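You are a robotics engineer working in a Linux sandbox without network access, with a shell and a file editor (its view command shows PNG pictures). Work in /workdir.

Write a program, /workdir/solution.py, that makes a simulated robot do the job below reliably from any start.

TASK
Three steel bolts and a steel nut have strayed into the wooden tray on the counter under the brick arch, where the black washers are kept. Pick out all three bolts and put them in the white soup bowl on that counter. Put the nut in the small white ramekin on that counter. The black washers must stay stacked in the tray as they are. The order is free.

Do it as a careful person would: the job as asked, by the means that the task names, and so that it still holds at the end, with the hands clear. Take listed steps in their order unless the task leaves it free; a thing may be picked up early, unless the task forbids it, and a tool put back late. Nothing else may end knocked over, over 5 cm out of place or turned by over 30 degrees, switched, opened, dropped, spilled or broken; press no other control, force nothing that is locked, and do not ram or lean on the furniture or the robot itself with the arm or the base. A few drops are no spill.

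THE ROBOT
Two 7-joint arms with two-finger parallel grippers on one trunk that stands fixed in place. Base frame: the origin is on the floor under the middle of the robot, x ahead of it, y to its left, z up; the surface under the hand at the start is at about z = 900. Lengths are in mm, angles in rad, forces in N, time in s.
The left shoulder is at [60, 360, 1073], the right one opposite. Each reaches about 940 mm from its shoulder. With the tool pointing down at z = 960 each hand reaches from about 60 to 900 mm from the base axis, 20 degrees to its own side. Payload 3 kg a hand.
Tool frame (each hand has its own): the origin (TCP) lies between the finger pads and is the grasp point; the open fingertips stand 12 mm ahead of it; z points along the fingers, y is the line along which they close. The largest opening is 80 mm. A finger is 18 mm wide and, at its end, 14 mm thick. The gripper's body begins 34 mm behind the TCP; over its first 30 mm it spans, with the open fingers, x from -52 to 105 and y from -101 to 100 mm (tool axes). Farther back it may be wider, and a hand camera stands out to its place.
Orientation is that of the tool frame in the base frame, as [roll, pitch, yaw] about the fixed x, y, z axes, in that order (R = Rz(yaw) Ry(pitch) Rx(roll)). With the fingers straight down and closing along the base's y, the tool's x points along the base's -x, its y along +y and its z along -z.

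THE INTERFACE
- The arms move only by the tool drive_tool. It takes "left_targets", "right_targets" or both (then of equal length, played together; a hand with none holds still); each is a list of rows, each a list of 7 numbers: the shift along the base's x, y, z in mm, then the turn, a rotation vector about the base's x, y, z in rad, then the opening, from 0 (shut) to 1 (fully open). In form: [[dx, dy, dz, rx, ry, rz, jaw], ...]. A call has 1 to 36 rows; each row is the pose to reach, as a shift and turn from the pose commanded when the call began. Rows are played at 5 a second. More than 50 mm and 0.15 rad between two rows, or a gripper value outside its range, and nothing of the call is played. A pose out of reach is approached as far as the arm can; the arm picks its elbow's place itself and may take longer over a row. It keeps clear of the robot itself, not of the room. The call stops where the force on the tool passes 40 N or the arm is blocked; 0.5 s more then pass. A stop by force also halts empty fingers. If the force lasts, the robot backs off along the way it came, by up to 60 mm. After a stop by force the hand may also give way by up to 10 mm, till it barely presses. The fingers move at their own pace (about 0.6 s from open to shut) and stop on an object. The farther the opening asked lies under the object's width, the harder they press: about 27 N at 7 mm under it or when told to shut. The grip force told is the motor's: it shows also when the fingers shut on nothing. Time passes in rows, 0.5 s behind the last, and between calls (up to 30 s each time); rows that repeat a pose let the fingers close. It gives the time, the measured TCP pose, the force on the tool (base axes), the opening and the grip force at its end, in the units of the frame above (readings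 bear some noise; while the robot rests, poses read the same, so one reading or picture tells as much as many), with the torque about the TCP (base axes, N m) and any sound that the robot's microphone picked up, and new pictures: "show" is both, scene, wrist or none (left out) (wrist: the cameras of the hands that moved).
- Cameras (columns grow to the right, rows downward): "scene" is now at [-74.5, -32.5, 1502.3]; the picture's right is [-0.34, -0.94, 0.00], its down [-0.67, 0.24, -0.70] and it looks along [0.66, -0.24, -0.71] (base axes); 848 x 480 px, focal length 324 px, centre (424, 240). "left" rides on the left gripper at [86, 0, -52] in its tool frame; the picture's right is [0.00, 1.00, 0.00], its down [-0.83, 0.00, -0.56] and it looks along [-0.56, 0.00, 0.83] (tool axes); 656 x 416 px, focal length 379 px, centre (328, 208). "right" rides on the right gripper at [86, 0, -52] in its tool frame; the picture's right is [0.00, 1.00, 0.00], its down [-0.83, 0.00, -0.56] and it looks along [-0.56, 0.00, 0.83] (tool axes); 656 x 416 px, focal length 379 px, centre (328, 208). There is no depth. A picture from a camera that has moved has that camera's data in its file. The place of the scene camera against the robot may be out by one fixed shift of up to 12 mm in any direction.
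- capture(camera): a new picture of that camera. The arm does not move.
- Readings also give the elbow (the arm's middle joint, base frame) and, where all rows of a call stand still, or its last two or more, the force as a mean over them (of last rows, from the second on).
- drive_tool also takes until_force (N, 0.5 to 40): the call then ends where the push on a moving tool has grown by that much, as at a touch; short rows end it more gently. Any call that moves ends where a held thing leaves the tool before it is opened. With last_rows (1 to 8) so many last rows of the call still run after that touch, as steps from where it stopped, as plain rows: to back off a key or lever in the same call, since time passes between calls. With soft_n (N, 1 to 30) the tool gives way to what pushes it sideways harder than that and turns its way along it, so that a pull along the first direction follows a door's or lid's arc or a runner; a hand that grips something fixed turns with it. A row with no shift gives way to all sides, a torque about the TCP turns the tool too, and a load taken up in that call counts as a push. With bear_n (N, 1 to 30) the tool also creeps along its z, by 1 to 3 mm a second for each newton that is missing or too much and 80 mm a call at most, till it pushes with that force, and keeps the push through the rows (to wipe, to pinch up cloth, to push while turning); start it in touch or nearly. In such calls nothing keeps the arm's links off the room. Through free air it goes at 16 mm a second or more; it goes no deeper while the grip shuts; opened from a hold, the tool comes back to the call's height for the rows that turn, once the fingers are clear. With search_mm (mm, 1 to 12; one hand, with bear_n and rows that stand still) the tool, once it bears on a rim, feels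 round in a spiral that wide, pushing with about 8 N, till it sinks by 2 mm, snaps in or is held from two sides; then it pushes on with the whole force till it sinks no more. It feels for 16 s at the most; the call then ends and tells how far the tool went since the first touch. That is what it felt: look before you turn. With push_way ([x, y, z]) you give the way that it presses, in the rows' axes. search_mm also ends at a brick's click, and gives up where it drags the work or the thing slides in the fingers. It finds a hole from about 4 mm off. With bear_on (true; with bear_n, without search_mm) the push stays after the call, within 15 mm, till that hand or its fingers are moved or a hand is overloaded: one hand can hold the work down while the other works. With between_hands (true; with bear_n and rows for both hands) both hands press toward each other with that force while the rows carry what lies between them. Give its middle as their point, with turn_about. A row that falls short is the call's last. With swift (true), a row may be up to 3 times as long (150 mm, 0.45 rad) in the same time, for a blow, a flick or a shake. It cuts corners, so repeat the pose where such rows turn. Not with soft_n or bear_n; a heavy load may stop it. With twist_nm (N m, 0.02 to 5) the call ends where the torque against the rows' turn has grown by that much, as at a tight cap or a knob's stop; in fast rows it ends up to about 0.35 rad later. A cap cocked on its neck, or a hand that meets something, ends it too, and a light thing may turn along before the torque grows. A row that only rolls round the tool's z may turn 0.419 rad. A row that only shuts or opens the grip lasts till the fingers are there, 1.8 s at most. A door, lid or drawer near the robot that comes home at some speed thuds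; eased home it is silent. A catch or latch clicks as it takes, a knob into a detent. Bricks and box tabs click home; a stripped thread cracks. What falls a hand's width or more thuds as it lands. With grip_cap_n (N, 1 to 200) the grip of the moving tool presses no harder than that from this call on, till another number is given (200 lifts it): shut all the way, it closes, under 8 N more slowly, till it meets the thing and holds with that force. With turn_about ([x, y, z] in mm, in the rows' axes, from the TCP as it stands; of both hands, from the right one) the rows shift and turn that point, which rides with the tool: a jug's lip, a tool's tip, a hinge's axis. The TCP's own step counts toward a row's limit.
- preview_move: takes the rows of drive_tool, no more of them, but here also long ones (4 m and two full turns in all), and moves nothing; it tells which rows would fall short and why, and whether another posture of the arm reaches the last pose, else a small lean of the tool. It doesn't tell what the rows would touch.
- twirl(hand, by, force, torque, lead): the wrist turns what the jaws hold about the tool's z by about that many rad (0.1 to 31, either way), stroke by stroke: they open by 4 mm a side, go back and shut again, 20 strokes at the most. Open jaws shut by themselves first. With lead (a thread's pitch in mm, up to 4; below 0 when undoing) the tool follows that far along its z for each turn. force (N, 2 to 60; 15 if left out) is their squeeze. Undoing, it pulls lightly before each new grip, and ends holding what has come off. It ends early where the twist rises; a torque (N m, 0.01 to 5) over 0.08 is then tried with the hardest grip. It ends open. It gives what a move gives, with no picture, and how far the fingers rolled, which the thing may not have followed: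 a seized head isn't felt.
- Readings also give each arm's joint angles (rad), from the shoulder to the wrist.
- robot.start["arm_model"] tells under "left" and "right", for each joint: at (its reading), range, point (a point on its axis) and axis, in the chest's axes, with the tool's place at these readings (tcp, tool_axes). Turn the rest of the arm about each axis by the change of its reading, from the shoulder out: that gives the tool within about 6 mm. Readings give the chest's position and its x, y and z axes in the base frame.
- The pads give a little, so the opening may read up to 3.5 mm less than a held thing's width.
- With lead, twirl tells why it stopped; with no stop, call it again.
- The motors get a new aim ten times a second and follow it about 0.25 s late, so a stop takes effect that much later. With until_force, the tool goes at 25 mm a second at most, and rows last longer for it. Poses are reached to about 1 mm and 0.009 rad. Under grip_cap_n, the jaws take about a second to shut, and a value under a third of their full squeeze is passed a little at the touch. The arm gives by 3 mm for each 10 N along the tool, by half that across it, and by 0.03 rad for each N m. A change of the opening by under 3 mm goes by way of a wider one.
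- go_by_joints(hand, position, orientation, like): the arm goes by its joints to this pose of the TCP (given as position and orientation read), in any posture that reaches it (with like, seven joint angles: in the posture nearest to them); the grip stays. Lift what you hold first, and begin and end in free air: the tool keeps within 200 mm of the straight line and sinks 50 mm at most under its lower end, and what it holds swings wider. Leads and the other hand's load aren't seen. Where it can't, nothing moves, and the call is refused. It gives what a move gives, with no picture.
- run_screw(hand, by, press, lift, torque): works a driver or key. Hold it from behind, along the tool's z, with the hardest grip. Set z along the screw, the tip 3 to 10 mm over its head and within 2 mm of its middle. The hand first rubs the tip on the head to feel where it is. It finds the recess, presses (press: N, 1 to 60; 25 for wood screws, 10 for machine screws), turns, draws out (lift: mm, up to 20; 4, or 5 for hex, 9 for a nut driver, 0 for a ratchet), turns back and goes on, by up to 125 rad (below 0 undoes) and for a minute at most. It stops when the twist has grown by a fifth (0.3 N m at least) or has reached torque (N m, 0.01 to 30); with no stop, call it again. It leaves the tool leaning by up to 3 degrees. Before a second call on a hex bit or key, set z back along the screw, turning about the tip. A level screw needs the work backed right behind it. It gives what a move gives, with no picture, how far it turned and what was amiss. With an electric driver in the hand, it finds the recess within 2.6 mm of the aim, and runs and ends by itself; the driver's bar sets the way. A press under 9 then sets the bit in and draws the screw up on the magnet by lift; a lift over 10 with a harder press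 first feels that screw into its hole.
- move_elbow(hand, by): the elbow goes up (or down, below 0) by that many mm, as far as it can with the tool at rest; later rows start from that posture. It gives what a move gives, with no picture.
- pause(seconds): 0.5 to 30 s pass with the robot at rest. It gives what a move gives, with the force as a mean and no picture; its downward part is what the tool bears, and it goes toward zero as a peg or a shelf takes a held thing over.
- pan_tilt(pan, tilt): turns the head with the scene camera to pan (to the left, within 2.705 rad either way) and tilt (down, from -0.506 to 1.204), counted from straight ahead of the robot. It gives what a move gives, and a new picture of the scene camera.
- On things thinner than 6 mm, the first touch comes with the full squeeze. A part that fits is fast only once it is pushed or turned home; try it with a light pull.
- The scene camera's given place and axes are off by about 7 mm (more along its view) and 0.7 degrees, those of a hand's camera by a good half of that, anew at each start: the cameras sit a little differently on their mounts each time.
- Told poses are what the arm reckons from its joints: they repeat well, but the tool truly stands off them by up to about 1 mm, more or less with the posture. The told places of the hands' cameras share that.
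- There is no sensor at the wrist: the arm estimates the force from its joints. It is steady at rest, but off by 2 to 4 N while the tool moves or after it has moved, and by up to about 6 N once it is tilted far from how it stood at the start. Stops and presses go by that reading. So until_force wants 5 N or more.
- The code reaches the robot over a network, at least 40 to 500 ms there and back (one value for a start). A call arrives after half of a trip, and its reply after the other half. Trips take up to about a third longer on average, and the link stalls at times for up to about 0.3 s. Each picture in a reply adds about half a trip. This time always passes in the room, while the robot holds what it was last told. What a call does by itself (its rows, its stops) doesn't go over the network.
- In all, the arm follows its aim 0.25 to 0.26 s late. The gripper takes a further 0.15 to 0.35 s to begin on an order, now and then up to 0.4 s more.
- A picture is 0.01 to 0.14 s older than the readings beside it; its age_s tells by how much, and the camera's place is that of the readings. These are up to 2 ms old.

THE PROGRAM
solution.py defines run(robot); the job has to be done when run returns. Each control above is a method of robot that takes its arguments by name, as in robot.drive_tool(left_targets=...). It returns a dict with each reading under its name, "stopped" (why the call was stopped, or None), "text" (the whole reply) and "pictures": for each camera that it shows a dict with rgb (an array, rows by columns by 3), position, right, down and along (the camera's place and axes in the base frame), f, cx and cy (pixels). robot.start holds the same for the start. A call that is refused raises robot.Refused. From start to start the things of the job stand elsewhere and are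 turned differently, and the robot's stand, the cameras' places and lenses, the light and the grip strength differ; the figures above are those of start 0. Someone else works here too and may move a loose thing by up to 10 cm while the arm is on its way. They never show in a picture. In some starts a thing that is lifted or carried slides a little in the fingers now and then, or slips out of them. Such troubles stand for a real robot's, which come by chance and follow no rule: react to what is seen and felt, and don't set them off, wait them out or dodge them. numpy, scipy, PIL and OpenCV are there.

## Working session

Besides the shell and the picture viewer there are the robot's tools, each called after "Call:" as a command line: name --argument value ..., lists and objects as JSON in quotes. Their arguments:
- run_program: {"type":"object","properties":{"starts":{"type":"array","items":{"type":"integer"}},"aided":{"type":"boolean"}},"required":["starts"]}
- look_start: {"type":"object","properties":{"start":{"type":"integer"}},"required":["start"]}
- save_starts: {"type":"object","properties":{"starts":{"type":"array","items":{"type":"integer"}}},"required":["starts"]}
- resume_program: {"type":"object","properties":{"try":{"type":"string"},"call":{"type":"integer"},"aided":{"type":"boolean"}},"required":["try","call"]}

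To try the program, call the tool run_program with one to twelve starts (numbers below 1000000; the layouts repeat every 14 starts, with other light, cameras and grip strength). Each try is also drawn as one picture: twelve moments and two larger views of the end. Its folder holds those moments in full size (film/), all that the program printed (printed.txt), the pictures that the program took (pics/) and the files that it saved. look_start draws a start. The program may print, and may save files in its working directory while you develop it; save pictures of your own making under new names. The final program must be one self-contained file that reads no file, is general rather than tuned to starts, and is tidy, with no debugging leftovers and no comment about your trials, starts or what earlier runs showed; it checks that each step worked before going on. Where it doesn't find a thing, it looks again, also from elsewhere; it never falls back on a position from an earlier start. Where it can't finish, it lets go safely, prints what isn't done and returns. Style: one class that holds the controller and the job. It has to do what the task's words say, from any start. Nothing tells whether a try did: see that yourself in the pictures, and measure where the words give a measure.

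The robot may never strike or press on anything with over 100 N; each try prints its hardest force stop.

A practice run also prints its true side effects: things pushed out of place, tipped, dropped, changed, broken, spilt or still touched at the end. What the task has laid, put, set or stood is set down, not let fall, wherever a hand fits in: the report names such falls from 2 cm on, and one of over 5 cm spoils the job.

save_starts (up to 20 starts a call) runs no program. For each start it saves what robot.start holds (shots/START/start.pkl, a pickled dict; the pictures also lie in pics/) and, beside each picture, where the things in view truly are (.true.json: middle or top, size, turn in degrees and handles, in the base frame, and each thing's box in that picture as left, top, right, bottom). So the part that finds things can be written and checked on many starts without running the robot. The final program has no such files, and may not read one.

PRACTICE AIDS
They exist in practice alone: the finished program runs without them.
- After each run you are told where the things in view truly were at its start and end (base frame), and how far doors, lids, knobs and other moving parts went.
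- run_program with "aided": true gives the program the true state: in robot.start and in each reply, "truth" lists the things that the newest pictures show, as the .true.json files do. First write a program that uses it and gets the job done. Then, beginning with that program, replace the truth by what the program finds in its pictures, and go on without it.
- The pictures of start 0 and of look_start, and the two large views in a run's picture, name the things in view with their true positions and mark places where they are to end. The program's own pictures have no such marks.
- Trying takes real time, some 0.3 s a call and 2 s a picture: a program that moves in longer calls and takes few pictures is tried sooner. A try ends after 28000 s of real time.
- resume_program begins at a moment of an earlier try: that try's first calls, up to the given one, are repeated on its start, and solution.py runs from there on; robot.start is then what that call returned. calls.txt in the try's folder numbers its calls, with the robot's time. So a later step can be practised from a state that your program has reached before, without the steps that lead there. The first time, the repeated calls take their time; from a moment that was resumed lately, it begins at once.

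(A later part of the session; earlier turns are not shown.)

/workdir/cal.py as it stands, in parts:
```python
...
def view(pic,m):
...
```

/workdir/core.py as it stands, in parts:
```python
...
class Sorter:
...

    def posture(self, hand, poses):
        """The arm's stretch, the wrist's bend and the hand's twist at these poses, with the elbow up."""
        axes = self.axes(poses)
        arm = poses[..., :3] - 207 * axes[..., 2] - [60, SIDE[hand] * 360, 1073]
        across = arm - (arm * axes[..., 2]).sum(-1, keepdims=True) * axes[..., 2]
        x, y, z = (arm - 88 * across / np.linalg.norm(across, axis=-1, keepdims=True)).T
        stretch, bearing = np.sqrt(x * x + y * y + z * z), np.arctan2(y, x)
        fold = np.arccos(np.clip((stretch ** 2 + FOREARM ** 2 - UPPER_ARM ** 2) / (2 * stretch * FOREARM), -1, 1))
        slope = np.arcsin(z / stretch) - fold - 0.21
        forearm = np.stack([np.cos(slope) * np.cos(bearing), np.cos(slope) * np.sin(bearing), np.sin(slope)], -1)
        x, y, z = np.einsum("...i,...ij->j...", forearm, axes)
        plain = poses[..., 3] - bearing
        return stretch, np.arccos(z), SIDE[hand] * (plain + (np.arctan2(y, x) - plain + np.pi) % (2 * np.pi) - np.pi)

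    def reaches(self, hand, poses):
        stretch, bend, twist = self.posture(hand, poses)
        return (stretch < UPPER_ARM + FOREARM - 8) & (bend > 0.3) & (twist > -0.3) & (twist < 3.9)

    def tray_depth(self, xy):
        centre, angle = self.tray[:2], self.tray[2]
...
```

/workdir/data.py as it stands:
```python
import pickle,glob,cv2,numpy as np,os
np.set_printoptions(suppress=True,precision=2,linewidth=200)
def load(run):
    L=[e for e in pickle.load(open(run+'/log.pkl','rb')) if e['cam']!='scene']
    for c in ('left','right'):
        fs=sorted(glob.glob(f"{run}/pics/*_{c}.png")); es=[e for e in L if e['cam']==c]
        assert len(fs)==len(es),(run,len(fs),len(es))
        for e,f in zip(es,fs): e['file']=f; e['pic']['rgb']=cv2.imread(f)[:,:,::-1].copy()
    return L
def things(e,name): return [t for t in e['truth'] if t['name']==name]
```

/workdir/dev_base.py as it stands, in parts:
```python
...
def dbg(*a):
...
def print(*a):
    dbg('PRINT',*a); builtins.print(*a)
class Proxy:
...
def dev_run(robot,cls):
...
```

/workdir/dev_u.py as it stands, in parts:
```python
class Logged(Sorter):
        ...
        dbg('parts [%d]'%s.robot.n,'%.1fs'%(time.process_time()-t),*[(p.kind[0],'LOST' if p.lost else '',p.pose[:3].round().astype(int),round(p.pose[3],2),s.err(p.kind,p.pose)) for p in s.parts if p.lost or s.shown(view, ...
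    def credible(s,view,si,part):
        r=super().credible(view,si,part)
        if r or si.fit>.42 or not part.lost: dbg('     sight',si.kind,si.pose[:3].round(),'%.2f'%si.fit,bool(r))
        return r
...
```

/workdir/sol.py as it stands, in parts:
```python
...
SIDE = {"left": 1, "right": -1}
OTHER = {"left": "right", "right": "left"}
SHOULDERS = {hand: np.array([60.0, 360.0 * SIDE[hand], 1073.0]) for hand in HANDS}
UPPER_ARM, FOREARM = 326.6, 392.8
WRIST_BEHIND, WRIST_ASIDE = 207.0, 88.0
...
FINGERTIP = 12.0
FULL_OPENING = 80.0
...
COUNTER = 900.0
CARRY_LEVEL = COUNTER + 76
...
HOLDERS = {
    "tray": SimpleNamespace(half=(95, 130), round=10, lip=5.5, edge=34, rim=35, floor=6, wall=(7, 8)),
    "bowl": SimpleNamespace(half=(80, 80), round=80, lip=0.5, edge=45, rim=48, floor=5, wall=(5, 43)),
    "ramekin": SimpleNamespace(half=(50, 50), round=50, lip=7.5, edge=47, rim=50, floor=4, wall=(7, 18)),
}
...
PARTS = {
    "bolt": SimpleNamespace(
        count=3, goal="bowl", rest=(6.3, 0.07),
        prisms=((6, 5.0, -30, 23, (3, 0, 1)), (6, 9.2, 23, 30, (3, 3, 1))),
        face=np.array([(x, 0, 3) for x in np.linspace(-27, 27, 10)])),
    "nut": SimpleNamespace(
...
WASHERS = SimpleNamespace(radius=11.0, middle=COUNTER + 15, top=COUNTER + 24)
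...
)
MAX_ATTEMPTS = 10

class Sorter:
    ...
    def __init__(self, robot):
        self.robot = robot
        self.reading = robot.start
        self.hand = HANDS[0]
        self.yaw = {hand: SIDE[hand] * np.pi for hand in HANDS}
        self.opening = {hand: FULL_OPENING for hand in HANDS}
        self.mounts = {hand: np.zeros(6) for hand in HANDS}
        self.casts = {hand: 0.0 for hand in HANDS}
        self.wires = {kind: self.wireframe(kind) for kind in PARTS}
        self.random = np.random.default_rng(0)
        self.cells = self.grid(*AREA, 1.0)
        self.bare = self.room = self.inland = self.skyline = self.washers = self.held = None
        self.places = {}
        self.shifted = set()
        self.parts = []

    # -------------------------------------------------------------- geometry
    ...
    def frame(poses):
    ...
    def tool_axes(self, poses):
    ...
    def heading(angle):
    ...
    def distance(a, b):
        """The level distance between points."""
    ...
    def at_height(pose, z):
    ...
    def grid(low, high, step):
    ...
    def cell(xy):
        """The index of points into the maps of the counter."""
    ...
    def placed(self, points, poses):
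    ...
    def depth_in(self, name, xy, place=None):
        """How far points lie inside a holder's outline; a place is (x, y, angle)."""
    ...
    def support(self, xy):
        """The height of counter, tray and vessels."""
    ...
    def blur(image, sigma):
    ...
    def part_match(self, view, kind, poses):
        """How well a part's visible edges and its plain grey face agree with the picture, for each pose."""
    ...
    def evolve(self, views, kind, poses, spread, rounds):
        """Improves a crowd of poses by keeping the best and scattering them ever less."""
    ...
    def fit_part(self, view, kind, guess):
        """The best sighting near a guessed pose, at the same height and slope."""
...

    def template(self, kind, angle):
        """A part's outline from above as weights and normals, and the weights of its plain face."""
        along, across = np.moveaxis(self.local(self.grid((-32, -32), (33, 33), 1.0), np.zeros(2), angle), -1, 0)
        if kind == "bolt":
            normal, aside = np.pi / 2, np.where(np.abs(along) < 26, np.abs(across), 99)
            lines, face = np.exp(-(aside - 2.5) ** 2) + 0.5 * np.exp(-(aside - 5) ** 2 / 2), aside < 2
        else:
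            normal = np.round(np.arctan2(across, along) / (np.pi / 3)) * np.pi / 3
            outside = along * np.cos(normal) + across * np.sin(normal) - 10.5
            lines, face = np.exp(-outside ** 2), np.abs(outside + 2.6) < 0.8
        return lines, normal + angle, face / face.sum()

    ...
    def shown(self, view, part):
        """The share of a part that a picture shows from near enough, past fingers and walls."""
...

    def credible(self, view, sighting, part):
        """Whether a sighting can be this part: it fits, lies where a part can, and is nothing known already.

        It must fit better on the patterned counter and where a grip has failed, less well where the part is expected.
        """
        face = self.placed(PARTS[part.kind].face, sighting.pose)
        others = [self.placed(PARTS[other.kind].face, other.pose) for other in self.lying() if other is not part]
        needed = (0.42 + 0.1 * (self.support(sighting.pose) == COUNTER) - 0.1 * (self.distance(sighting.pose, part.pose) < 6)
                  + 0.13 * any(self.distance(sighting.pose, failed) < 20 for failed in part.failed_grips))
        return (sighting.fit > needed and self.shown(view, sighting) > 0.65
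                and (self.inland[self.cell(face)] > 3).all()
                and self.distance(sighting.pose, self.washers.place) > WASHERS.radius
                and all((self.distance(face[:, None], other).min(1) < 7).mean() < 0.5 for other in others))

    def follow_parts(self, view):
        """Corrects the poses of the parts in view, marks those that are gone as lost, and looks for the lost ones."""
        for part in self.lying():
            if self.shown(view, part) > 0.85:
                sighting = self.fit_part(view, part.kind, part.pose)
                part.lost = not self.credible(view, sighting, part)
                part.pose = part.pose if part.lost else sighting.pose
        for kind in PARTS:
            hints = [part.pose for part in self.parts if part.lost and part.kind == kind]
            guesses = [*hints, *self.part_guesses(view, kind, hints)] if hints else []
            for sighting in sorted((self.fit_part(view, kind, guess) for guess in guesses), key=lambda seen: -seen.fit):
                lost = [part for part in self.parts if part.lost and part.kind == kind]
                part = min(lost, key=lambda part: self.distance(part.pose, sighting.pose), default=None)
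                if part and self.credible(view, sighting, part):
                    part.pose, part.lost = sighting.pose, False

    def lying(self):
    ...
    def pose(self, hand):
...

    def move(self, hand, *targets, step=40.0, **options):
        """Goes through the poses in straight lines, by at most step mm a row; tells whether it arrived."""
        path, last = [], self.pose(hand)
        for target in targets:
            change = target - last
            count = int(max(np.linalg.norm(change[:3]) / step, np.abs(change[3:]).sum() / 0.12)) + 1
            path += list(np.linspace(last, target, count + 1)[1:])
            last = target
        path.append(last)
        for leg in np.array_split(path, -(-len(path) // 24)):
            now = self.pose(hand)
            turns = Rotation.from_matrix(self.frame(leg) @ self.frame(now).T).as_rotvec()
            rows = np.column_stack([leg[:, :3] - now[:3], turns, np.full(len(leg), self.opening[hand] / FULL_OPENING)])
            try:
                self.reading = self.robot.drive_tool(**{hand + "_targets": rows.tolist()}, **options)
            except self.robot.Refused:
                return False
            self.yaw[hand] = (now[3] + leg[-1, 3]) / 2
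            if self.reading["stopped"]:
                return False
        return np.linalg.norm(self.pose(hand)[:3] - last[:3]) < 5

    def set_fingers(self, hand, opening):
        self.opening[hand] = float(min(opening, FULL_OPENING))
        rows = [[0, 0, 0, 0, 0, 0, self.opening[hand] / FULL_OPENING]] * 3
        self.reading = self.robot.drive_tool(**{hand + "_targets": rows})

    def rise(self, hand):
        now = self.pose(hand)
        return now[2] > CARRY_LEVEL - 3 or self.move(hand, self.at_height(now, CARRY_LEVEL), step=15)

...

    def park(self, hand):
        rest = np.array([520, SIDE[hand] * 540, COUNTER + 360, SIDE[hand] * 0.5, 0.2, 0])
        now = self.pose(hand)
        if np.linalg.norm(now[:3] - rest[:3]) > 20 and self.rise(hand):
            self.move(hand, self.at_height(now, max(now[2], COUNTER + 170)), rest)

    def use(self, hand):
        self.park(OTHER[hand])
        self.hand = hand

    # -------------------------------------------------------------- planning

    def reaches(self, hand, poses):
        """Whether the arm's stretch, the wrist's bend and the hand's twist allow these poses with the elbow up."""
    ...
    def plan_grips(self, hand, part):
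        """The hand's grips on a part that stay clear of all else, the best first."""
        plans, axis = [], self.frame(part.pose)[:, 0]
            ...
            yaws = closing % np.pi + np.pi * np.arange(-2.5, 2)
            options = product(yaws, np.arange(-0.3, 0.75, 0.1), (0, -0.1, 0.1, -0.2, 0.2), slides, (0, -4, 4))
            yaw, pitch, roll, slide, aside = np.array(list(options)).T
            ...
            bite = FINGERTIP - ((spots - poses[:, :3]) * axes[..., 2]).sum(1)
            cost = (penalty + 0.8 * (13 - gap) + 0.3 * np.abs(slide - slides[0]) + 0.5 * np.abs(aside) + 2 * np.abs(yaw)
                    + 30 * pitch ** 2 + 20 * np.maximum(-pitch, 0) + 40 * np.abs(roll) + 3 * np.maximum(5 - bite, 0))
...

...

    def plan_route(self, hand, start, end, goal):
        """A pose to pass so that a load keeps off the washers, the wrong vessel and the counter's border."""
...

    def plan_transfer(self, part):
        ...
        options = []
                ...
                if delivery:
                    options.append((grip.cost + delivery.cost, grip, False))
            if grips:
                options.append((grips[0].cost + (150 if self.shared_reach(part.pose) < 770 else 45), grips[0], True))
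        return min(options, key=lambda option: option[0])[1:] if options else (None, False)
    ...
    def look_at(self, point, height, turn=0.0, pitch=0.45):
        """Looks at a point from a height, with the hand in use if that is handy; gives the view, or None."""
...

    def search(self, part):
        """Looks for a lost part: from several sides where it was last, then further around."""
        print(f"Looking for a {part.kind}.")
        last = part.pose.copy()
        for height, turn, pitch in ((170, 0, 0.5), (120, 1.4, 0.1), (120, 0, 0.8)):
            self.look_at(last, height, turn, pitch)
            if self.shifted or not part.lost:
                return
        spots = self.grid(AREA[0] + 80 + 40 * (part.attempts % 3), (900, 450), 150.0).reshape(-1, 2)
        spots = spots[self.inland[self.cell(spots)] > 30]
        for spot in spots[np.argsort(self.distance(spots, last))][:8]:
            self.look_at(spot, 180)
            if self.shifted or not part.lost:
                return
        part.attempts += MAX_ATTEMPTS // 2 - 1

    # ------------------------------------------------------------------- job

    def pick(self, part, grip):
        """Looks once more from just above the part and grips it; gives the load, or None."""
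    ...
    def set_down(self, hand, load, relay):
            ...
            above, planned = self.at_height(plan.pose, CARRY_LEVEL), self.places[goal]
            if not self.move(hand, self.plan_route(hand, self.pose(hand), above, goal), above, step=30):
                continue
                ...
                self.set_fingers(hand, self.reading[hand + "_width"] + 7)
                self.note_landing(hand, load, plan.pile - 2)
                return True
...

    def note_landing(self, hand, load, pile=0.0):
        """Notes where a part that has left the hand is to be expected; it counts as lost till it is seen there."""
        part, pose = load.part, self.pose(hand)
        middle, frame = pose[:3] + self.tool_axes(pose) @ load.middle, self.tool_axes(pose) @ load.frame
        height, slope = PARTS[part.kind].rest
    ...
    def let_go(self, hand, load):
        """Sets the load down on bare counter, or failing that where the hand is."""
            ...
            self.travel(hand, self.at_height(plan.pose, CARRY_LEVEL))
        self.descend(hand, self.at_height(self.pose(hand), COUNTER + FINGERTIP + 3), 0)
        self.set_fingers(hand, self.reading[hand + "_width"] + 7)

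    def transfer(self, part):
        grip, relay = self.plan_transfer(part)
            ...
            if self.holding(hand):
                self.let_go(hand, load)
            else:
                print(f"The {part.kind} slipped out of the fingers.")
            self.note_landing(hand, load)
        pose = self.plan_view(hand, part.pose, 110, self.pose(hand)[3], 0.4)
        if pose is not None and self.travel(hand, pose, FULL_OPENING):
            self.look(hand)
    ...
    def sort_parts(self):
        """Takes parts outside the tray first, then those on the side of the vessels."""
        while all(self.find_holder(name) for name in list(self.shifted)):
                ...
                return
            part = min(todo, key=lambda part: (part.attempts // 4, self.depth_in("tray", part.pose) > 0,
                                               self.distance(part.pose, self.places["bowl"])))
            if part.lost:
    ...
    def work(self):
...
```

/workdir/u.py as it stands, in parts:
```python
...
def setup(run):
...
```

```bash
cd /workdir; cut -c1-260 runs/009_start31/debug.txt | grep -n "stopped in\|PRINT\|choose" | grep -v TOUCH | head -50; echo; cut -c1-260 runs/009_start31/debug.txt | grep -m1 -B12 -A22 "PRINT"
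```

```text
25:choose bolt [701.63  83.44 912.3   -0.     0.07   0.  ] ('right', ([705.62,  83.44, 920.  ,  -0.  ,   0.  ,   0.  ]), 36, (1.3), np.True_)  4.0
32:PRINT The bolt does not lie as planned for; starting over.
33:choose bolt [781.63  83.7  912.3    0.     0.07   0.  ] ('left', ([785.62,  83.71, 920.  ,   0.  ,   0.  ,   0.  ]), 36, (1.3), np.True_)  3.4
37:choose bolt [781.63  83.7  912.3    0.     0.07   0.  ] ('left', ([795.61,  83.75, 920.  ,   0.  ,   0.  ,   0.  ]), 36, (7.0), np.True_)  4.7
40:choose bolt [781.63  83.7  912.3    0.     0.07   0.  ] ('left', ([785.62,  83.71, 920.  ,   3.15,   0.  ,   0.  ]), 36, (7.6), np.True_)  4.5
42:   [34 t=89.8] l 15 [709.4, 236.5, 1088.9] [3.061, -0.05, 0.501] [1.0, -0.2, -0.5] 35.6 0.0 stops so far: 3, the hardest at 61 N | stopped in row 5 (left hand): the force on the tool passed its limit at 40 N (the readings are from after the stop) (hand on the 
43:choose bolt [781.63  83.7  912.3    0.     0.07   0.  ] ('left', ([773.64,  83.66, 920.  ,   0.  ,   0.  ,   0.  ]), 36, (8.9), np.True_)  5.2
45:   [36 t=97.0] l 9 [732.5, 209.3, 1076.6] [3.0, -0.005, 0.428] [2.7, -4.7, -2.1] 35.6 0.1 stops so far: 4, the hardest at 63 N | stopped in row 3 (left hand): the force on the tool passed its limit at 63 N (the readings are from after the stop) (hand on the ot
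46:choose bolt [709.51 113.53 912.3    0.09   0.07   0.  ] ('left', ([713.49, 113.9 , 920.  ,   0.09,   0.  ,   0.  ]), 36, (1.4), np.True_)  5.0
49:choose bolt [709.51 113.53 912.3    0.09   0.07   0.  ] ('left', ([713.49, 113.9 , 920.  ,   3.23,   0.  ,   0.  ]), 36, (7.7), np.True_)  5.3
52:choose bolt [709.51 113.53 912.3    0.09   0.07   0.  ] ('left', ([701.56, 112.8 , 920.  ,   0.09,   0.  ,   0.  ]), 36, (9.1), np.True_)  4.3
55:choose nut [702.28 203.38 911.     0.03   1.57   0.  ] ('right', ([703.1 , 203.88, 922.56,   0.56,   0.4 ,   0.  ]), (47.0), (17.7), np.True_)  3.6
79:choose bolt [783.02 204.83 912.3    0.     0.07   0.  ] ('left', ([787.01, 204.85, 920.  ,   0.  ,   0.  ,   0.  ]), 36, (1.3), np.True_)  2.0
113:choose bolt [583.99 149.44 906.3   -0.     0.07   0.  ] ('right', ([587.98, 149.43, 914.  ,  -0.  ,   0.  ,   0.  ]), 36, (1.3), np.True_)  5.3
136:choose bolt [781.63  83.7  912.3    0.     0.07   0.  ] ('left', ([795.61,  83.75, 920.  ,   3.15,   0.  ,   0.  ]), 36, (13.3), np.True_)  4.7
140:choose bolt [781.63  83.7  912.3    0.     0.07   0.  ] ('right', ([786.58,  83.72, 922.56,   0.  ,   0.4 ,   0.  ]), 36, (15.6), np.True_)  3.8
142:   [105 t=267.0] r 21 [733.7, -37.7, 1055.7] [-3.129, -0.356, -0.089] [-0.7, -0.2, -0.6] 36.1 0.0 stops so far: 6, the hardest at 63 N | stopped in row 17 (right hand): the force on the tool passed its limit at 40 N (the readings are from after the stop)
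143:choose bolt [781.63  83.7  912.3    0.     0.07   0.  ] ('left', ([761.68,  83.61, 920.  ,   0.  ,   0.  ,   0.  ]), 36, (15.1), np.True_)  3.8
146:choose bolt [781.63  83.7  912.3    0.     0.07   0.  ] ('left', ([773.64,  83.66, 920.  ,   3.15,   0.  ,   0.  ]), 36, (15.2), np.True_)  3.0
148:choose bolt [709.51 113.53 912.3    0.09   0.07   0.  ] ('right', ([712.79, 113.83, 920.84,  -3.05,  -0.1 ,   0.  ]), 36, (12.3), np.True_)  3.1
152:choose bolt [709.51 113.53 912.3    0.09   0.07   0.  ] ('left', ([715.23, 114.06, 922.12,   0.09,   0.3 ,   0.  ]), 36, (15.2), np.True_)  4.3
155:choose bolt [709.51 113.53 912.3    0.09   0.07   0.  ] ('left', ([689.65, 111.7 , 920.  ,   0.09,   0.  ,   0.  ]), 36, (15.3), np.True_)  4.1
158:choose bolt [709.51 113.53 912.3    0.09   0.07   0.  ] ('left', ([701.56, 112.8 , 920.  ,   3.23,   0.  ,   0.  ]), 36, (15.4), np.True_)  4.6
161:choose bolt [781.63  83.7  912.3    0.     0.07   0.  ] ('left', ([781.63,  83.7 , 920.  ,  -0.35,   0.  ,   0.  ]), 45.1, (17.6), np.True_)  5.0
164:choose bolt [781.63  83.7  912.3    0.     0.07   0.  ] ('left', ([781.63,  83.7 , 920.  ,   0.35,   0.  ,   0.  ]), 45.1, (17.7), np.True_)  5.1
167:choose bolt [709.51 113.53 912.3    0.09   0.07   0.  ] ('left', ([709.51, 113.53, 920.  ,   0.44,   0.  ,   0.  ]), 45.1, (18.0), np.True_)  4.6
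170:choose bolt [709.51 113.53 912.3    0.09   0.07   0.  ] ('left', ([705.65, 114.55, 920.  ,  -0.26,   0.  ,   0.  ]), 45.1, (19.1), np.True_)  5.2
197:PRINT Not done: a bolt is not in the bowl; a bolt was not seen in the bowl.

     sight bolt [702.  83. 912.] 0.86 True
     sight bolt [782.  84. 912.] 0.86 True
     sight bolt [782. 204. 912.] 0.80 True
     sight nut [702. 203. 911.] 0.93 True
parts [24] 3.0s ('b', '', ([702,  83, 912]), (-0.0), ([-0.4, -1.6])) ('b', '', ([782,  84, 912]), (0.0), ([-0.4, -1.3])) ('b', '', ([782, 204, 912]), (-0.02), ([-0.4, -1.1])) ('n', '', ([702, 203, 911]), (0.03), ([ 0.3, -1.6]))
choose bolt [701.63  83.44 912.3   -0.     0.07   0.  ] ('right', ([705.62,  83.44, 920.  ,  -0.  ,   0.  ,   0.  ]), 36, (1.3), np.True_)  4.0
   [25 t=57.4] l 14 [519.4, 540.4, 1260.7] [3.14, -0.199, 0.496] [-0.2, -0.8, -0.2] 80.1 0.1 
   [26 t=62.3] r 21 [706.0, 83.4, 964.7] [3.14, 0.002, 0.0] [-1.4, 1.4, 0.3] 36.1 0.1 
     holder tray [745.5  145.5   -0.02] fit 0.57 seen 0.20 [3.5 0.5]
     sight bolt [698.  83. 912.] 0.07 False
     sight bolt [710. 114. 912.] 0.72 True
parts [27] 1.9s ('b', '', ([710, 114, 912]), (0.09), ([ 1.5, -0.5]))
PRINT The bolt does not lie as planned for; starting over.
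choose bolt [781.63  83.7  912.3    0.     0.07   0.  ] ('left', ([785.62,  83.71, 920.  ,   0.  ,   0.  ,   0.  ]), 36, (1.3), np.True_)  3.4
   [28 t=69.1] r 2 [705.7, 83.4, 975.6] [3.14, 0.0, 0.0] [-1.7, -0.4, -1.6] 36.1 0.0 
   [29 t=70.4] r 21 [704.9, 83.2, 1052.9] [3.142, 0.0, 0.002] [0.6, 0.0, -0.2] 36.1 0.1 right hand out of reach, approached as far as the arm can: row 3 (row 3: the arm is stretched; short by 17.0 mm and 0.0 rad)
   [30 t=75.0] l 18 [674.1, 274.0, 1111.3] [3.14, -0.077, 0.21] [0.7, 1.7, -0.6] 35.6 0.0 left hand out of reach, approached as far as the arm can: row 11 (row 11: the arm would meet the other arm; short by 15.0 mm and 0.017 rad) | stops so far: 1, the hardest
choose bolt [781.63  83.7  912.3    0.     0.07   0.  ] ('left', ([795.61,  83.75, 920.  ,   0.  ,   0.  ,   0.  ]), 36, (7.0), np.True_)  4.7
   [31 t=80.5] r 19 [703.4, 80.4, 1060.4] [3.14, 0.002, 0.0] [1.3, -2.7, -2.3] 36.1 0.1 right hand out of reach, approached as far as the arm can: row 1 (row 1: the arm is stretched; short by 9.0 mm and 0.0 rad) | stops so far: 1, the hardest at 40 N
   [32 t=82.4] l 10 [700.4, 252.8, 1098.2] [3.048, -0.058, 0.167] [1.2, 0.0, -2.6] 35.6 0.0 left hand out of reach, approached as far as the arm can: row 3 (row 3: the arm would meet the other arm; short by 12.0 mm and 0.017 rad) | stops so far: 2, the hardest
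choose bolt [781.63  83.7  912.3    0.     0.07   0.  ] ('left', ([785.62,  83.71, 920.  ,   3.15,   0.  ,   0.  ]), 36, (7.6), np.True_)  4.5
   [33 t=87.7] r 19 [716.7, 58.9, 1058.7] [-3.126, 0.023, -0.038] [-1.1, -0.7, 1.2] 36.1 0.0 right hand out of reach, approached as far as the arm can: row 1 (row 1: the arm is stretched; short by 9.0 mm and 0.0 rad) | stops so far: 2, the hardest at 61 N
   [34 t=89.8] l 15 [709.4, 236.5, 1088.9] [3.061, -0.05, 0.501] [1.0, -0.2, -0.5] 35.6 0.0 stops so far: 3, the hardest at 61 N | stopped in row 5 (left hand): the force on the tool passed its limit at 40 N (the readings are from after the stop) (hand on the 
choose bolt [781.63  83.7  912.3    0.     0.07   0.  ] ('left', ([773.64,  83.66, 920.  ,   0.  ,   0.  ,   0.  ]), 36, (8.9), np.True_)  5.2
   [35 t=95.8] r 19 [718.9, 49.7, 1061.7] [-3.117, 0.04, -0.068] [-1.0, -0.1, -0.4] 36.1 0.0 right hand out of reach, approached as far as the arm can: row 1 (row 1: the arm is stretched; short by 8.0 mm and 0.0 rad) | stops so far: 3, the hardest at 61 N
   [36 t=97.0] l 9 [732.5, 209.3, 1076.6] [3.0, -0.005, 0.428] [2.7, -4.7, -2.1] 35.6 0.1 stops so far: 4, the hardest at 63 N | stopped in row 3 (left hand): the force on the tool passed its limit at 63 N (the readings are from after the stop) (hand on the ot
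choose bolt [709.51 113.53 912.3    0.09   0.07   0.  ] ('left', ([713.49, 113.9 , 920.  ,   0.09,   0.  ,   0.  ]), 36, (1.4), np.True_)  5.0
   [37 t=102.8] r 18 [727.7, 32.7, 1059.8] [-3.115, 0.053, -0.101] [-0.2, 0.5, -0.6] 36.1 0.1 right hand out of reach, approached as far as the arm can: row 1 (row 1: the arm is stretched; short by 8.0 mm and 0.0 rad) | stops so far: 4, the hardest at 63 N
   [38 t=104.0] l 7 [735.9, 209.4, 1064.8] [3.011, -0.002, 0.419] [0.1, -0.5, -1.2] 35.6 0.1 left hand out of reach, approached as far as the arm can: row 3 (row 3: the arm would meet the other arm; short by 20.0 mm and 0.052 rad) | stops so far: 5, the hardes
choose bolt [709.51 113.53 912.3    0.09   0.07   0.  ] ('left', ([713.49, 113.9 , 920.  ,   3.23,   0.  ,   0.  ]), 36, (7.7), np.True_)  5.3
   [39 t=110.1] r 18 [731.6, 23.0, 1059.7] [-3.122, 0.054, -0.096] [0.8, 1.2, -0.4] 36.1 0.0 right hand out of reach, approached as far as the arm can: row 1 (row 1: the arm is stretched; short by 10.0 mm and 0.0 rad) | stops so far: 5, the hardest at 63 N
   [40 t=113.6] l 14 [723.0, 160.2, 1033.8] [3.075, 0.038, 1.956] [-10.0, 11.7, 1.7] 35.6 0.0 stops so far: 5, the hardest at 63 N
choose bolt [709.51 113.53 912.3    0.09   0.07   0.  ] ('left', ([701.56, 112.8 , 920.  ,   0.09,   0.  ,   0.  ]), 36, (9.1), np.True_)  4.3
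   [41 t=118.8] r 18 [735.3, 13.8, 1057.1] [-3.122, 0.067, -0.141] [10.9, -12.1, -1.3] 36.1 0.0 right hand out of reach, approached as far as the arm can: row 1 (row 1: the arm would meet the other arm; short by 13.0 mm and 0.0 rad) | stops so far: 5, the hard
   [42 t=119.7] l 20 [723.0, 160.3, 1033.9] [3.075, 0.038, 1.955] [-9.7, 11.9, 1.6] 35.6 0.1 left hand out of reach, approached as far as the arm can: row 1 (row 1: the arm would meet the other arm; short by 4.0 mm and 0.105 rad) | stops so far: 5, the hardest
```

```bash
cd /workdir && cat > summ.sh <<'E'
for d in "$@"; do echo "== $d"; grep -h "^choose\|^release\|PRINT\|out of reach\|stopped in\|^washers\|^DROP" $d/debug.txt | grep -v TOUCH | sed 's/np.True_/G/; s/np.False_/F/; s/  */ /g; s/[(),]//g' | cut -c1-190; done
E
bash summ.sh runs/009_start{29,32,35,37}; grep -h "out of reach" runs/009_start{30,34,36}/debug.txt | cut -c1-250; grep -h "holder" runs/009_*/debug.txt | awk '{for(i=1;i<=NF;i++){if($i=="fit")f=$(i+1); if($i=="seen")s=$(i+1)}; print $2,f,s}' | sort -k2 -n | head -12
```

```text
== runs/009_start29
washers [792. 96.] 381 [-0.5 1. ]
choose bolt [832.19 34.98 912.3 0.01 0.07 0. ] 'right' [836.33 35.  922.85 0.01 0.5  0. ] 36 15.3 G 2.0
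release [ 884.44 -292.79 925.69 0. 0.4 0. ] fall 4.9 pile 4.6
choose bolt [752.07 35.59 912.3 -0. 0.07 0. ] 'right' [755.36 35.59 920.84 -0.  0.1  0. ] 36 4.2 G 2.9
release [ 880.83 -262.98 926.69 0. 0.2 0. ] fall 7.2 pile 5.5
choose bolt [832.07 155.61 912.3 -0.02 0.07 0. ] 'left' [835.36 155.55 920.84 -0.02 0.1  0. ] 36 4.2 G RELAY 1.4
release [648.29 -90.03 917.12 -0. 0.1 0. ] fall 2.1 pile 2.1
choose bolt [644.72 -88.47 906.3 -0.01 0.07 0. ] 'right' [648.71 -88.51 914.  -0.01 0.  0. ] 36 1.3 G 2.1
release [ 874.4 -281.01 930.74 0. 0.2 0. ] fall 11.6 pile 9.6
choose nut [752.41 155.56 911. -0.08 1.57 0. ] 'right' [753.27 155.96 922.56 0.44 0.4  0. ] 47.0 17.5 G 3.5
release [ 810.67 -481.93 929.98 0. 0.1 0. ] fall 11.3 pile 5.1
washers [792. 96.] 380 [-0.5 0.5]
PRINT Done: the bolts and the nut are in their vessels.
== runs/009_start32
washers [792. 94.] 380 [ 0.5 -1.5]
choose bolt [752.19 34.23 912.3 -0. 0.07 0. ] 'left' [756.18 34.21 920.  -0.  0.  0. ] 36 1.3 G 2.8
PRINT The bolt does not lie as planned for; starting over.
choose bolt [735.39 85.51 912.3 0.12 0.07 0. ] 'left' [739.35 85.97 920.  0.12 0.  0. ] 36 1.5 G 4.8
release [ 638.82 -168.69 921.47 0.3 0. 0. ] fall 2.9 pile 2.9
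choose bolt [831.4 33.81 912.3 -0.01 0.07 0. ] 'left' [837.14 33.77 922.12 -0.01 0.3  0. ] 36 9.5 G 3.1
release [ 648.24 -198.25 925.77 0.15 0.2 0. ] fall 5.9 pile 4.6
choose nut [752.46 153.24 911. 0. 1.57 0. ] 'right' [753.29 153.72 922.56 0.53 0.4  0. ] 47.0 17.7 G 2.5
release [ 849.56 -205.94 931.01 0.45 0.1 0. ] fall 12.6 pile 5.0
choose bolt [830.37 155.36 912.3 0. 0.07 0. ] 'left' [833.67 155.37 920.84 0.  0.1  0. ] 36 4.2 G 2.7
release [ 644.2 -180.48 931.11 0.3 0.2 0. ] fall 12.1 pile 10.2
washers [792. 94.] 383 [ 0.5 -1.5]
PRINT Done: the bolts and the nut are in their vessels.
== runs/009_start35
washers [692. 96.] 392 [0. 0.5]
choose bolt [732.04 34.5 912.3 -0.01 0.07 0. ] 'right' [736.03 34.48 920.  -0.01 0.  0. ] 36 1.3 G 2.7
release [ 708.94 -180.62 920.15 -0.15 0. 0. ] fall 2.2 pile 2.1
 [34 t=75.7] r 9 [714.0 -143.4 975.9] [-3.14 -0.005 -0.127] [0.2 -0.6 0.6] 0.0 30.8 stopped in row 8 right hand: the held thing left the tool
PRINT The bolt slipped out of the fingers.
choose bolt [692.29 -56.29 906.3 0.11 0.07 0. ] 'right' [692.29 -56.29 914.  -1.47 0.  0. ] 80.0 30.0 G 2.9
release [ 704.96 -192.11 934.22 -1.5 0. 0. ] fall 15.5 pile 2.2
choose bolt [652.22 33.34 912.3 -0.01 0.07 0. ] 'right' [656.21 33.32 920.  -0.01 0.  0. ] 36 1.3 G 3.0
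release [ 709.06 -211.01 930.85 0. 0. 0. ] fall 12.6 pile 4.3
choose bolt [732.15 154.79 912.3 -0. 0.07 0. ] 'left' [736.14 154.79 920.  -0.  0.  0. ] 36 1.3 G 4.0
release [ 701.98 -186.54 931.12 -0.75 0.3 0. ] fall 11.5 pile 11.1
choose nut [651.96 154.82 911. 0.01 1.57 0. ] 'right' [651.96 154.82 920.  -0.51 0.  0. ] 47.0 7.0 G 3.3
release [ 694.78 -399.71 928.83 -1.05 0. 0. ] fall 12.0 pile 2.0
washers [692. 94.] 391 [ 0.5 -1.5]
PRINT Done: the bolts and the nut are in their vessels.
== runs/009_start37
washers [792. 194.] 381 [ 0. -1.5]
choose bolt [831.45 133.88 912.3 0.01 0.07 0. ] 'left' [834.74 133.92 920.84 0.01 0.1  0. ] 36 4.2 G RELAY 1.5
release [693.26 -14.37 916.08 -0. 0.1 0. ] fall 2.2 pile 2.2
choose bolt [689.61 -14.5 906.3 -0. 0.07 0. ] 'right' [692.9  -14.51 914.84 -0.  0.1  0. ] 36 4.2 G 2.7
release [ 914.06 -202.97 932.7 0.15 0.4 0. ] fall 12.5 pile 12.5
choose bolt [751.59 134.07 912.3 -0.01 0.07 0. ] 'right' [756.54 134.04 922.56 -0.01 0.4  0. ] 36 12.3 G 2.6
release [ 923.22 -178.78 932. 0.15 0.5 0. ] fall 10.4 pile 4.9
choose bolt [831.31 253.57 912.3 -0.01 0.07 0. ] 'left' [835.3  253.54 920.  -0.01 0.  0. ] 36 1.3 G RELAY 1.4
release [679.02 0.29 916.02 -0. 0. 0. ] fall 2.1 pile 2.1
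choose bolt [674.57 -0.27 906.42 0.02 0.07 0. ] 'right' [681.09 -0.14 915.55 0.02 0.2  0. ] 36 6.8 G 3.0
release [ 915.82 -190.87 934.77 0.15 0.5 0. ] fall 13.0 pile 13.0
choose nut [753.13 253.91 911. 0.06 1.57 0. ] 'left' [753.13 253.91 920.  0.58 0.  0. ] 47.0 7.2 G RELAY 1.3
release [645.1 14.7 915.43 0.6 0. 0. ] fall 2.0 pile 2.0
choose nut [644.86 15. 905. 0.09 1.57 0. ] 'right' [644.86 15.  914.  -0.44 0.  0. ] 47.0 6.9 G 2.5
release [ 662.31 -326.88 930. -0.45 0. 0. ] fall 11.3 pile 2.0
washers [792. 194.] 385 [ 0. -1.5]
PRINT Done: the bolts and the nut are in their vessels.
tray 0.39 0.49
tray 0.41 0.26
tray 0.42 0.24
tray 0.43 0.24
tray 0.43 0.26
tray 0.44 0.24
tray 0.44 0.26
tray 0.45 0.25
tray 0.47 0.25
tray 0.48 0.25
bowl 0.53 0.76
tray 0.56 0.20
```

```bash
cd /workdir && python3 - <<'E'
s=open('sol.py').read()
s=s.replace('''    def template(self, kind, angle):''','''    def fit_askew(self, views, kind, centre):
        """Sightings, from several views, of a part near a place that may lean, stand on edge or lie on a rim."""
        hazy = [SimpleNamespace(**{**vars(view), "edges": self.blur(view.edges, 2.5)}) for view in views]
        spread, rough = np.array([3, 3, 3, 0.15, 0.2, 0.25]), []
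        for spot in self.grid(centre[:2] - 90, centre[:2] + 91, 30.0).reshape(-1, 2):
            low, high = [*(spot - 18), 0, -np.pi, -2.2, -0.5], [*(spot + 18), 0, np.pi, 2.2, 0.5]
            poses = self.random.uniform(low, high, (1500, 6))
            poses[:, 4] = poses[:, 4] / 2 if kind == "bolt" else np.clip(poses[:, 4], 0, np.pi / 2)
            poses[poses[:, 4] == 0, 5] = 0
            points = self.placed(self.wires[kind].middles[::3], poses)
            poses[:, 2] = (self.support(points) - points[..., 2]).max(1)
            rough.append(self.evolve(hazy, kind, poses, 1.5 * spread, 6))
        best = sorted(rough, key=lambda sighting: -sighting.fit)[:8]
        return [self.evolve(views, kind, sighting.pose + self.random.normal(size=(2000, 6)) * spread, spread, 20)
                for sighting in best]

    def template(self, kind, angle):''')
open('sol.py','w').write(s)
E
cat > t10.py <<'E'
from u import *
cv2.setNumThreads(1)
CASES=[('10','nut',(675,-44,910),[26,27,28]),('11','bolt',(676,72,927),[11,12,13]),('11','nut',(710,16,940),[26,27,28]),('13','nut',(743,18,916),[16,17,18]),('14','bolt',(660,172,934),[12,13,14]),('15','bolt',(721,37,929),[11,12,13]),('18','bolt',(716,51,931),[11,12,13]),('18','bolt',(716,51,931),[26,27,28])]
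def one(a):
    r,kind,c,ks=a
    S,L,mk,n=setup('runs/007_start'+r); V=[mk(L[k]) for k in ks]; c=np.array(c,float); o=''
    for seed in range(2):
        t=time.time(); R=sorted(S.fit_askew(V,kind,c+S.random.uniform(-40,40,3)),key=lambda s:-s.fit)
        others=[np.array(x['centre']) for x in things(L[ks[0]],kind)]
        good=[s for s in R if np.linalg.norm(s.pose[:3]-c)<25]; bad=[s for s in R if min(np.linalg.norm(s.pose[:3]-x) for x in others)>25]
        o+='%s %s %.0fs '%(r,kind,time.time()-t)+(('fit %.2f err %s ang %s each %s'%(good[0].fit,good[0].pose[:3]-c,np.degrees(good[0].pose[3:]).round(),np.array([S.part_match(v,kind,good[0].pose[None])[0] for v in V]))) if good else 'NONE')+' false %s\n'%np.array([s.fit for s in bad[:2]])
    return o
if __name__=='__main__':
    from multiprocessing import Pool
    with Pool(2) as p: print(''.join(p.map(one,CASES,1)))
E
time OMP_NUM_THREADS=1 python3 t10.py
```

```text
10 nut 8s fit 0.67 err [-0.02  0.79  1.04] ang [177.   2.  -1.] each [0.55 0.79 0.66] false [0.61 0.55]
10 nut 8s fit 0.66 err [-0.13  0.86  0.33] ang [-183.    2.   -2.] each [0.56 0.77 0.64] false [0.58 0.58]
11 bolt 14s fit 0.73 err [0.61 0.36 0.39] ang [ 19. -27.  -2.] each [0.7  0.74 0.74] false [0.44 0.43]
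11 bolt 11s fit 0.72 err [0.51 0.34 0.31] ang [ 19. -27.   0.] each [0.7  0.71 0.74] false [0.49 0.39]
11 nut 7s fit 0.87 err [-0.43  0.04 -0.25] ang [-3. 89. 11.] each [0.92 0.84 0.83] false [0.43 0.42]
11 nut 8s fit 0.86 err [-0.04  0.36  0.83] ang [-81.  91. -30.] each [0.9  0.84 0.83] false [0.41 0.41]
13 nut 8s fit 0.59 err [-0.45  0.12 -1.82] ang [157.  -2.  62.] each [0.53 0.65 0.58] false [0.43 0.41]
13 nut 8s fit 0.59 err [0.02 2.14 0.19] ang [-203.    2.  -10.] each [0.64 0.67 0.46] false [0.43 0.42]
14 bolt 12s fit 0.67 err [-0.16  1.11 -0.18] ang [ -0. -50.   2.] each [0.66 0.68 0.67] false [0.61 0.61]
14 bolt 12s fit 0.64 err [-0.34  1.03  0.38] ang [ -0. -50.   1.] each [0.68 0.62 0.63] false [0.61 0.53]
15 bolt 13s fit 0.74 err [-0.13  3.56  0.86] ang [ 24. -27.  -2.] each [0.69 0.8  0.74] false [0.52 0.47]
15 bolt 12s fit 0.75 err [-0.42  3.59  0.96] ang [ 25. -28.   4.] each [0.63 0.82 0.81] false [0.62 0.54]
18 bolt 13s fit 0.76 err [ 0.74  0.93 -1.57] ang [-14. -36.   1.] each [0.75 0.73 0.79] false [0.58 0.58]
18 bolt 15s fit 0.76 err [ 0.64  1.01 -2.27] ang [-14. -36.  -2.] each [0.76 0.72 0.79] false [0.61 0.57]
18 bolt 13s fit 0.71 err [ 0.18  2.15 -2.83] ang [-17. -33.  -3.] each [0.65 0.74 0.73] false []
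18 bolt 13s fit 0.73 err [ 0.53  1.3  -1.8 ] ang [-15. -36.  -1.] each [0.62 0.74 0.81] false []

real	1m34.097s
user	2m57.115s
sys	0m0.693s
```

```bash
cd /workdir && cat > ed.py <<'E'
def edit(f,*pairs):
    s=open(f).read()
    for a,b in pairs:
        assert s.count(a)==1,(s.count(a),a)
        s=s.replace(a,b)
    open(f,'w').write(s)
def method(f,name,new):
    import re
    s=open(f).read()
    m=re.search(r'(    @staticmethod\n)?    def %s\(.*?\n(?=\n(    def |    @|    # --|\ndef ))'%name,s,re.S)
    assert m,name
    new=new.strip('\n')
    open(f,'w').write(s[:m.start()]+(new+'\n' if new else '')+s[m.end()+(0 if new else 1):])
E
python3 - <<'E'
from ed import *
f='sol.py'
method(f,'credible','''
    def credible(self, views, sighting, part):
        """Whether a sighting can be this part: it fits, lies where a part can, and is nothing known already.

        It must fit better on the patterned counter and where a grip has failed, less well where the part is expected.
        """
        face = self.placed(PARTS[part.kind].face, sighting.pose)
        body = self.placed(self.wires[part.kind].middles, sighting.pose)
        others = [self.placed(PARTS[other.kind].face, other.pose) for other in self.lying() if other is not part]
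        needed = (0.42 + 0.1 * (self.support(sighting.pose) == COUNTER) - 0.1 * (self.distance(sighting.pose, part.pose) < 6)
                  + 0.1 * any(self.distance(sighting.pose, failed) < 20 for failed in part.failed_grips))
        return (sighting.fit > needed and max(self.shown(view, sighting) for view in views) > 0.65
                and (self.inland[self.cell(face)] > 3).all() and (body[:, 2] < self.support(body) - 4).mean() < 0.15
                and self.distance(sighting.pose, self.washers.place) > WASHERS.radius
                and all((self.distance(face[:, None], other).min(1) < 7).mean() < 0.5 for other in others))
''')
edit(f,("part.lost = not self.credible(view, sighting, part)","part.lost = not self.credible([view], sighting, part)"),
("if part and self.credible(view, sighting, part):","if part and self.credible([view], sighting, part):"),
('''        return [self.evolve(views, kind, sighting.pose + self.random.normal(size=(2000, 6)) * spread, spread, 20)
                for sighting in best]''','''        crowds = [sighting.pose + self.random.normal(size=(2000, 6)) * spread for sighting in self.ranked(rough)[:8]]
        return self.ranked(self.evolve(views, kind, crowd, spread, 20) for crowd in crowds)

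    @staticmethod
    def ranked(sightings):
        return sorted(sightings, key=lambda sighting: -sighting.fit)'''),
("        best = sorted(rough, key=lambda sighting: -sighting.fit)[:8]\n",""),
("sorted((self.fit_part(view, kind, guess) for guess in guesses), key=lambda seen: -seen.fit)","self.ranked(self.fit_part(view, kind, guess) for guess in guesses)"),
("slides, (0, -4, 4))","slides, (0, -4, 4, -8, 8))"),
("+ 0.5 * np.abs(aside) +","+ 0.2 * aside ** 2 +"),
("        self.shifted = set()\n","        self.shifted = set()\n        self.trail = []\n"),
)
method(f,'move','''
    def move(self, hand, *targets, step=40.0, **options):
        """Goes through the poses in straight lines, by at most step mm a row; tells whether it arrived."""
        path = [self.pose(hand)]
        for target in targets:
            change = target - path[-1]
            count = int(max(np.linalg.norm(change[:3]) / step, np.abs(change[3:]).sum() / 0.12)) + 1
            path += list(np.linspace(path[-1], target, count + 1)[1:])
        self.trail = np.array([self.within_reach(hand, pose) for pose in path + path[-1:]])
        for leg in np.array_split(self.trail[1:], -(-len(path) // 24)):
            now = self.pose(hand)
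            turns = Rotation.from_matrix(self.frame(leg) @ self.frame(now).T).as_rotvec()
            rows = np.column_stack([leg[:, :3] - now[:3], turns, np.full(len(leg), self.opening[hand] / FULL_OPENING)])
            try:
                self.reading = self.robot.drive_tool(**{hand + "_targets": rows.tolist()}, **options)
            except self.robot.Refused:
                return False
            self.yaw[hand] = (now[3] + leg[-1, 3]) / 2
            if self.reading["stopped"] or np.linalg.norm((self.pose(hand) - leg[-1]) * [1, 1, 1, 50, 50, 50]) > 6:
                return False
        return True

    def within_reach(self, hand, pose):
        """A pose in free air, drawn toward the shoulder if the arm is too short for it."""
        if pose[2] < CARRY_LEVEL - 3:
            return pose
        inward = np.pad((SHOULDERS[hand][:2] - pose[:2]) / self.distance(pose, SHOULDERS[hand]), (0, 4))
        poses = pose + np.arange(0, 200, 2.0)[:, None] * inward
        return poses[np.argmax(self.posture(hand, poses)[0] < FULL_STRETCH)]
''')
method(f,'reaches','''
    def posture(self, hand, poses):
        """The arm's stretch, the wrist's bend and the hand's twist at these poses, with the elbow up."""
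        axes = self.tool_axes(poses)
        arm = poses[..., :3] - WRIST_BEHIND * axes[..., 2] - SHOULDERS[hand]
        across = arm - (arm * axes[..., 2]).sum(-1, keepdims=True) * axes[..., 2]
        x, y, z = (arm - WRIST_ASIDE * across / np.linalg.norm(across, axis=-1, keepdims=True)).T
        stretch, bearing = np.sqrt(x * x + y * y + z * z), np.arctan2(y, x)
        fold = np.arccos(np.clip((stretch ** 2 + FOREARM ** 2 - UPPER_ARM ** 2) / (2 * stretch * FOREARM), -1, 1))
        slope = np.arcsin(z / stretch) - fold - 0.21
        forearm = np.stack([np.cos(slope) * np.cos(bearing), np.cos(slope) * np.sin(bearing), np.sin(slope)], -1)
        x, y, z = np.einsum("...i,...ij->j...", forearm, axes)
        plain = poses[..., 3] - bearing
        return stretch, np.arccos(z), SIDE[hand] * (plain + (np.arctan2(y, x) - plain + np.pi) % (2 * np.pi) - np.pi)

    def reaches(self, hand, poses):
        stretch, bend, twist = self.posture(hand, poses)
        return (stretch < FULL_STRETCH) & (bend > 0.3) & (twist > -0.3) & (twist < 3.9)
''')
edit(f,("UPPER_ARM, FOREARM = 326.6, 392.8","UPPER_ARM, FOREARM, FULL_STRETCH = 326.6, 392.8, 711.0"))
method(f,'park','''
    def park(self, hand):
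        """Brings a hand up and out to its own side; tells whether it is there."""
        rest = np.array([520, SIDE[hand] * 540, COUNTER + 360, SIDE[hand] * 0.5, 0.2, 0])
        now = self.pose(hand)
        if np.linalg.norm(now[:3] - rest[:3]) < 40:
            return True
        via = self.at_height(now + 0.2 * (rest - now), max(now[2], COUNTER + 190))
        return self.rise(hand) and self.move(hand, via, rest)
''')
method(f,'use','''
    def use(self, hand):
        """Makes room for a hand to work."""
        if not any(self.park(OTHER[hand]) for _ in range(2)):
            raise RuntimeError(f"the {OTHER[hand]} hand cannot get out of the way")
        self.hand = hand
''')
method(f,'plan_route','''
    def plan_route(self, hand, load, end):
        """A pose to pass so that the load keeps off the washers, the wrong vessel, the tray's rim and the counter's border."""
        start, shifts = self.pose(hand), self.grid((-150, -150), (151, 151), 15.0).reshape(-1, 2)
        vias = (start + end) / 2 + np.pad(shifts, ((0, 0), (0, 4)))
        paths = np.concatenate([np.linspace(start, vias, 25), np.linspace(vias, end, 25)]).swapaxes(0, 1)
        poses = paths.reshape(-1, 6)
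        points = poses[:, None, :3] + load.points[::5] @ self.tool_axes(poses).swapaxes(1, 2)
        depth = self.depth_in("tray", points)
        risk = (1 + 0.5 * np.maximum(60 - self.distance(points, self.washers.place).min(1), 0)
                + 0.2 * np.maximum(60 - self.inland[self.cell(poses)], 0) + 2 * ((depth.min(1) < 10) & (depth.max(1) > 0))
                + sum(2 * (self.depth_in(PARTS[kind].goal, poses) > -40) for kind in PARTS if kind != load.part.kind)
                + 100 * ~self.reaches(hand, poses))
        cost = (self.distance(paths[:, 1:], paths[:, :-1]) * risk.reshape(len(vias), -1)[:, 1:]).sum(1)
        return vias[np.argmin(cost + 0.01 * np.linalg.norm(shifts, axis=1))]
''')
edit(f,("self.plan_route(hand, self.pose(hand), above, goal), above, step=30","self.plan_route(hand, load, above), above, step=25"),
("options.append((grip.cost + delivery.cost, grip, False))","options.append((grip.cost + delivery.cost + 5 * (hand != self.hand), grip, False))"),
("else 45), grips[0], True))","else 60), grips[0], True))"),
("self.note_landing(hand, load, plan.pile - 2)","self.note_landing(load, self.pose(hand), plan.pile - 2)"),
("def note_landing(self, hand, load, pile=0.0):","def note_landing(self, load, pose, pile=0.0):"),
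("Notes where a part that has left the hand is to be expected;","Notes where to expect a part that left the hand at this pose;"),
("        part, pose = load.part, self.pose(hand)\n","        part = load.part\n"),
('''                self.let_go(hand, load)
            else:
                print(f"The {part.kind} slipped out of the fingers.")
            self.note_landing(hand, load)
''','''                self.let_go(hand, load)
            else:
                print(f"The {part.kind} slipped out of the fingers.")
                row = np.argmin(np.linalg.norm(self.trail - self.pose(hand), axis=1))
                self.note_landing(load, self.trail[max(row - SLIP_FELT_AFTER_ROWS, 0)])
'''),
('''COUNTER + FINGERTIP + 3), 0)
        self.set_fingers(hand, self.reading[hand + "_width"] + 7)
''','''COUNTER + FINGERTIP + 3), 0)
        self.set_fingers(hand, self.reading[hand + "_width"] + 7)
        self.note_landing(load, self.pose(hand))
'''),
("MAX_ATTEMPTS = 10","MAX_ATTEMPTS = 12\nSLIP_FELT_AFTER_ROWS = 3"),
('''(part.attempts // 4, self.depth_in("tray", part.pose) > 0,
                                               self.distance(part.pose, self.places["bowl"])))''','''(part.attempts // 4, not part.attempts, self.distance(part.pose, self.places["bowl"])))'''),
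("Takes parts outside the tray first, then those on the side of the vessels.","Takes the parts from the bowl's side on; one that gives trouble waits till the others are out of the way."),
)
method(f,'search','''
    def search(self, part):
        """Looks for a lost part from several sides, first where it was last and then further around."""
        print(f"Looking for a {part.kind}.")
        spots = part.pose[:2] + np.vstack([[0, 0], 160 * self.heading(part.attempts + np.arange(6) * np.pi / 3)])
        for spot in spots[(self.inland[self.cell(spots)] > 0) | (np.arange(7) == 0)]:
            views = []
            for height, turn, pitch in ((170, 0, 0.5), (130, 0, 0.85), (130, 1.5, 0.2)):
                views += filter(None, [self.look_at(spot, height, turn, pitch)])
                if self.shifted or not (part.lost or part.attempts > 3):
                    return
            for sighting in self.fit_askew(views, part.kind, spot) if len(views) > 1 else ():
                if sighting.fit > 0.5 and self.credible(views, sighting, part):
                    part.pose, part.lost = sighting.pose, False
                    break
            if not part.lost:
                return
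        part.attempts += MAX_ATTEMPTS // 2
''')
edit('dev_u.py',("def credible(s,view,si,part):","def credible(s,view,si,part):"),("si.pose[:3].round(),'%.2f'%si.fit","si.pose[:3].round(),si.pose[3:].round(2) if len(view)>1 else '','%.2f'%si.fit"))
E
cat > dev_s.py <<'E'
class Stress(Logged):
    rng=None
    def plan_route(s,hand,load,end):
        via=super().plan_route(hand,load,end)
        if s.rng is None: s.rng=np.random.default_rng(int(s.robot.start['left_position'][0]*10))
        p=load.part
        s.drop=getattr(p,'drops',0)<1 and s.rng.random()<.8
        if s.drop: p.drops=1
        return via
    drop=False
    def move(s,hand,*targets,**kw):
        if not s.drop: return super().move(hand,*targets,**kw)
        s.drop=False; real=s.robot.drive_tool
        def fake(**k):
            rows=np.array(k[hand+'_targets']); xy=s.pose(hand)[:2]+rows[:,:2]
            d=np.min([np.abs(s.depth_in(n,xy)+(0 if n=='tray' else 8)) for n in HOLDERS],0)
            w=np.where(d<20,4.,1.); i=s.rng.choice(len(rows),p=w/w.sum())
            dbg('DROP',s.held.kind,xy[i].round(),[round(float(s.depth_in(n,xy[i]))) for n in HOLDERS])
            rows=rows[:i+4]; rows[max(i-1,0):,6]=.45
            rep=real(**{hand+'_targets':rows.tolist()}); rep['stopped']='drop'; s.opening[hand]=36.
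            return rep
        s.robot.drive_tool=fake
        try: return super().move(hand,*targets,**kw)
        finally: del s.robot.drive_tool
def run(robot): dev_run(robot,Stress)
E
sed -i 's/; builtins.print(\*a)/; str(a[0]).startswith(("Done","Not done")) and builtins.print(*a)/' dev_base.py
cat sol.py dev_base.py dev_u.py dev_s.py > solution.py; python3 -c "import solution"
```

```text
(no output)
```

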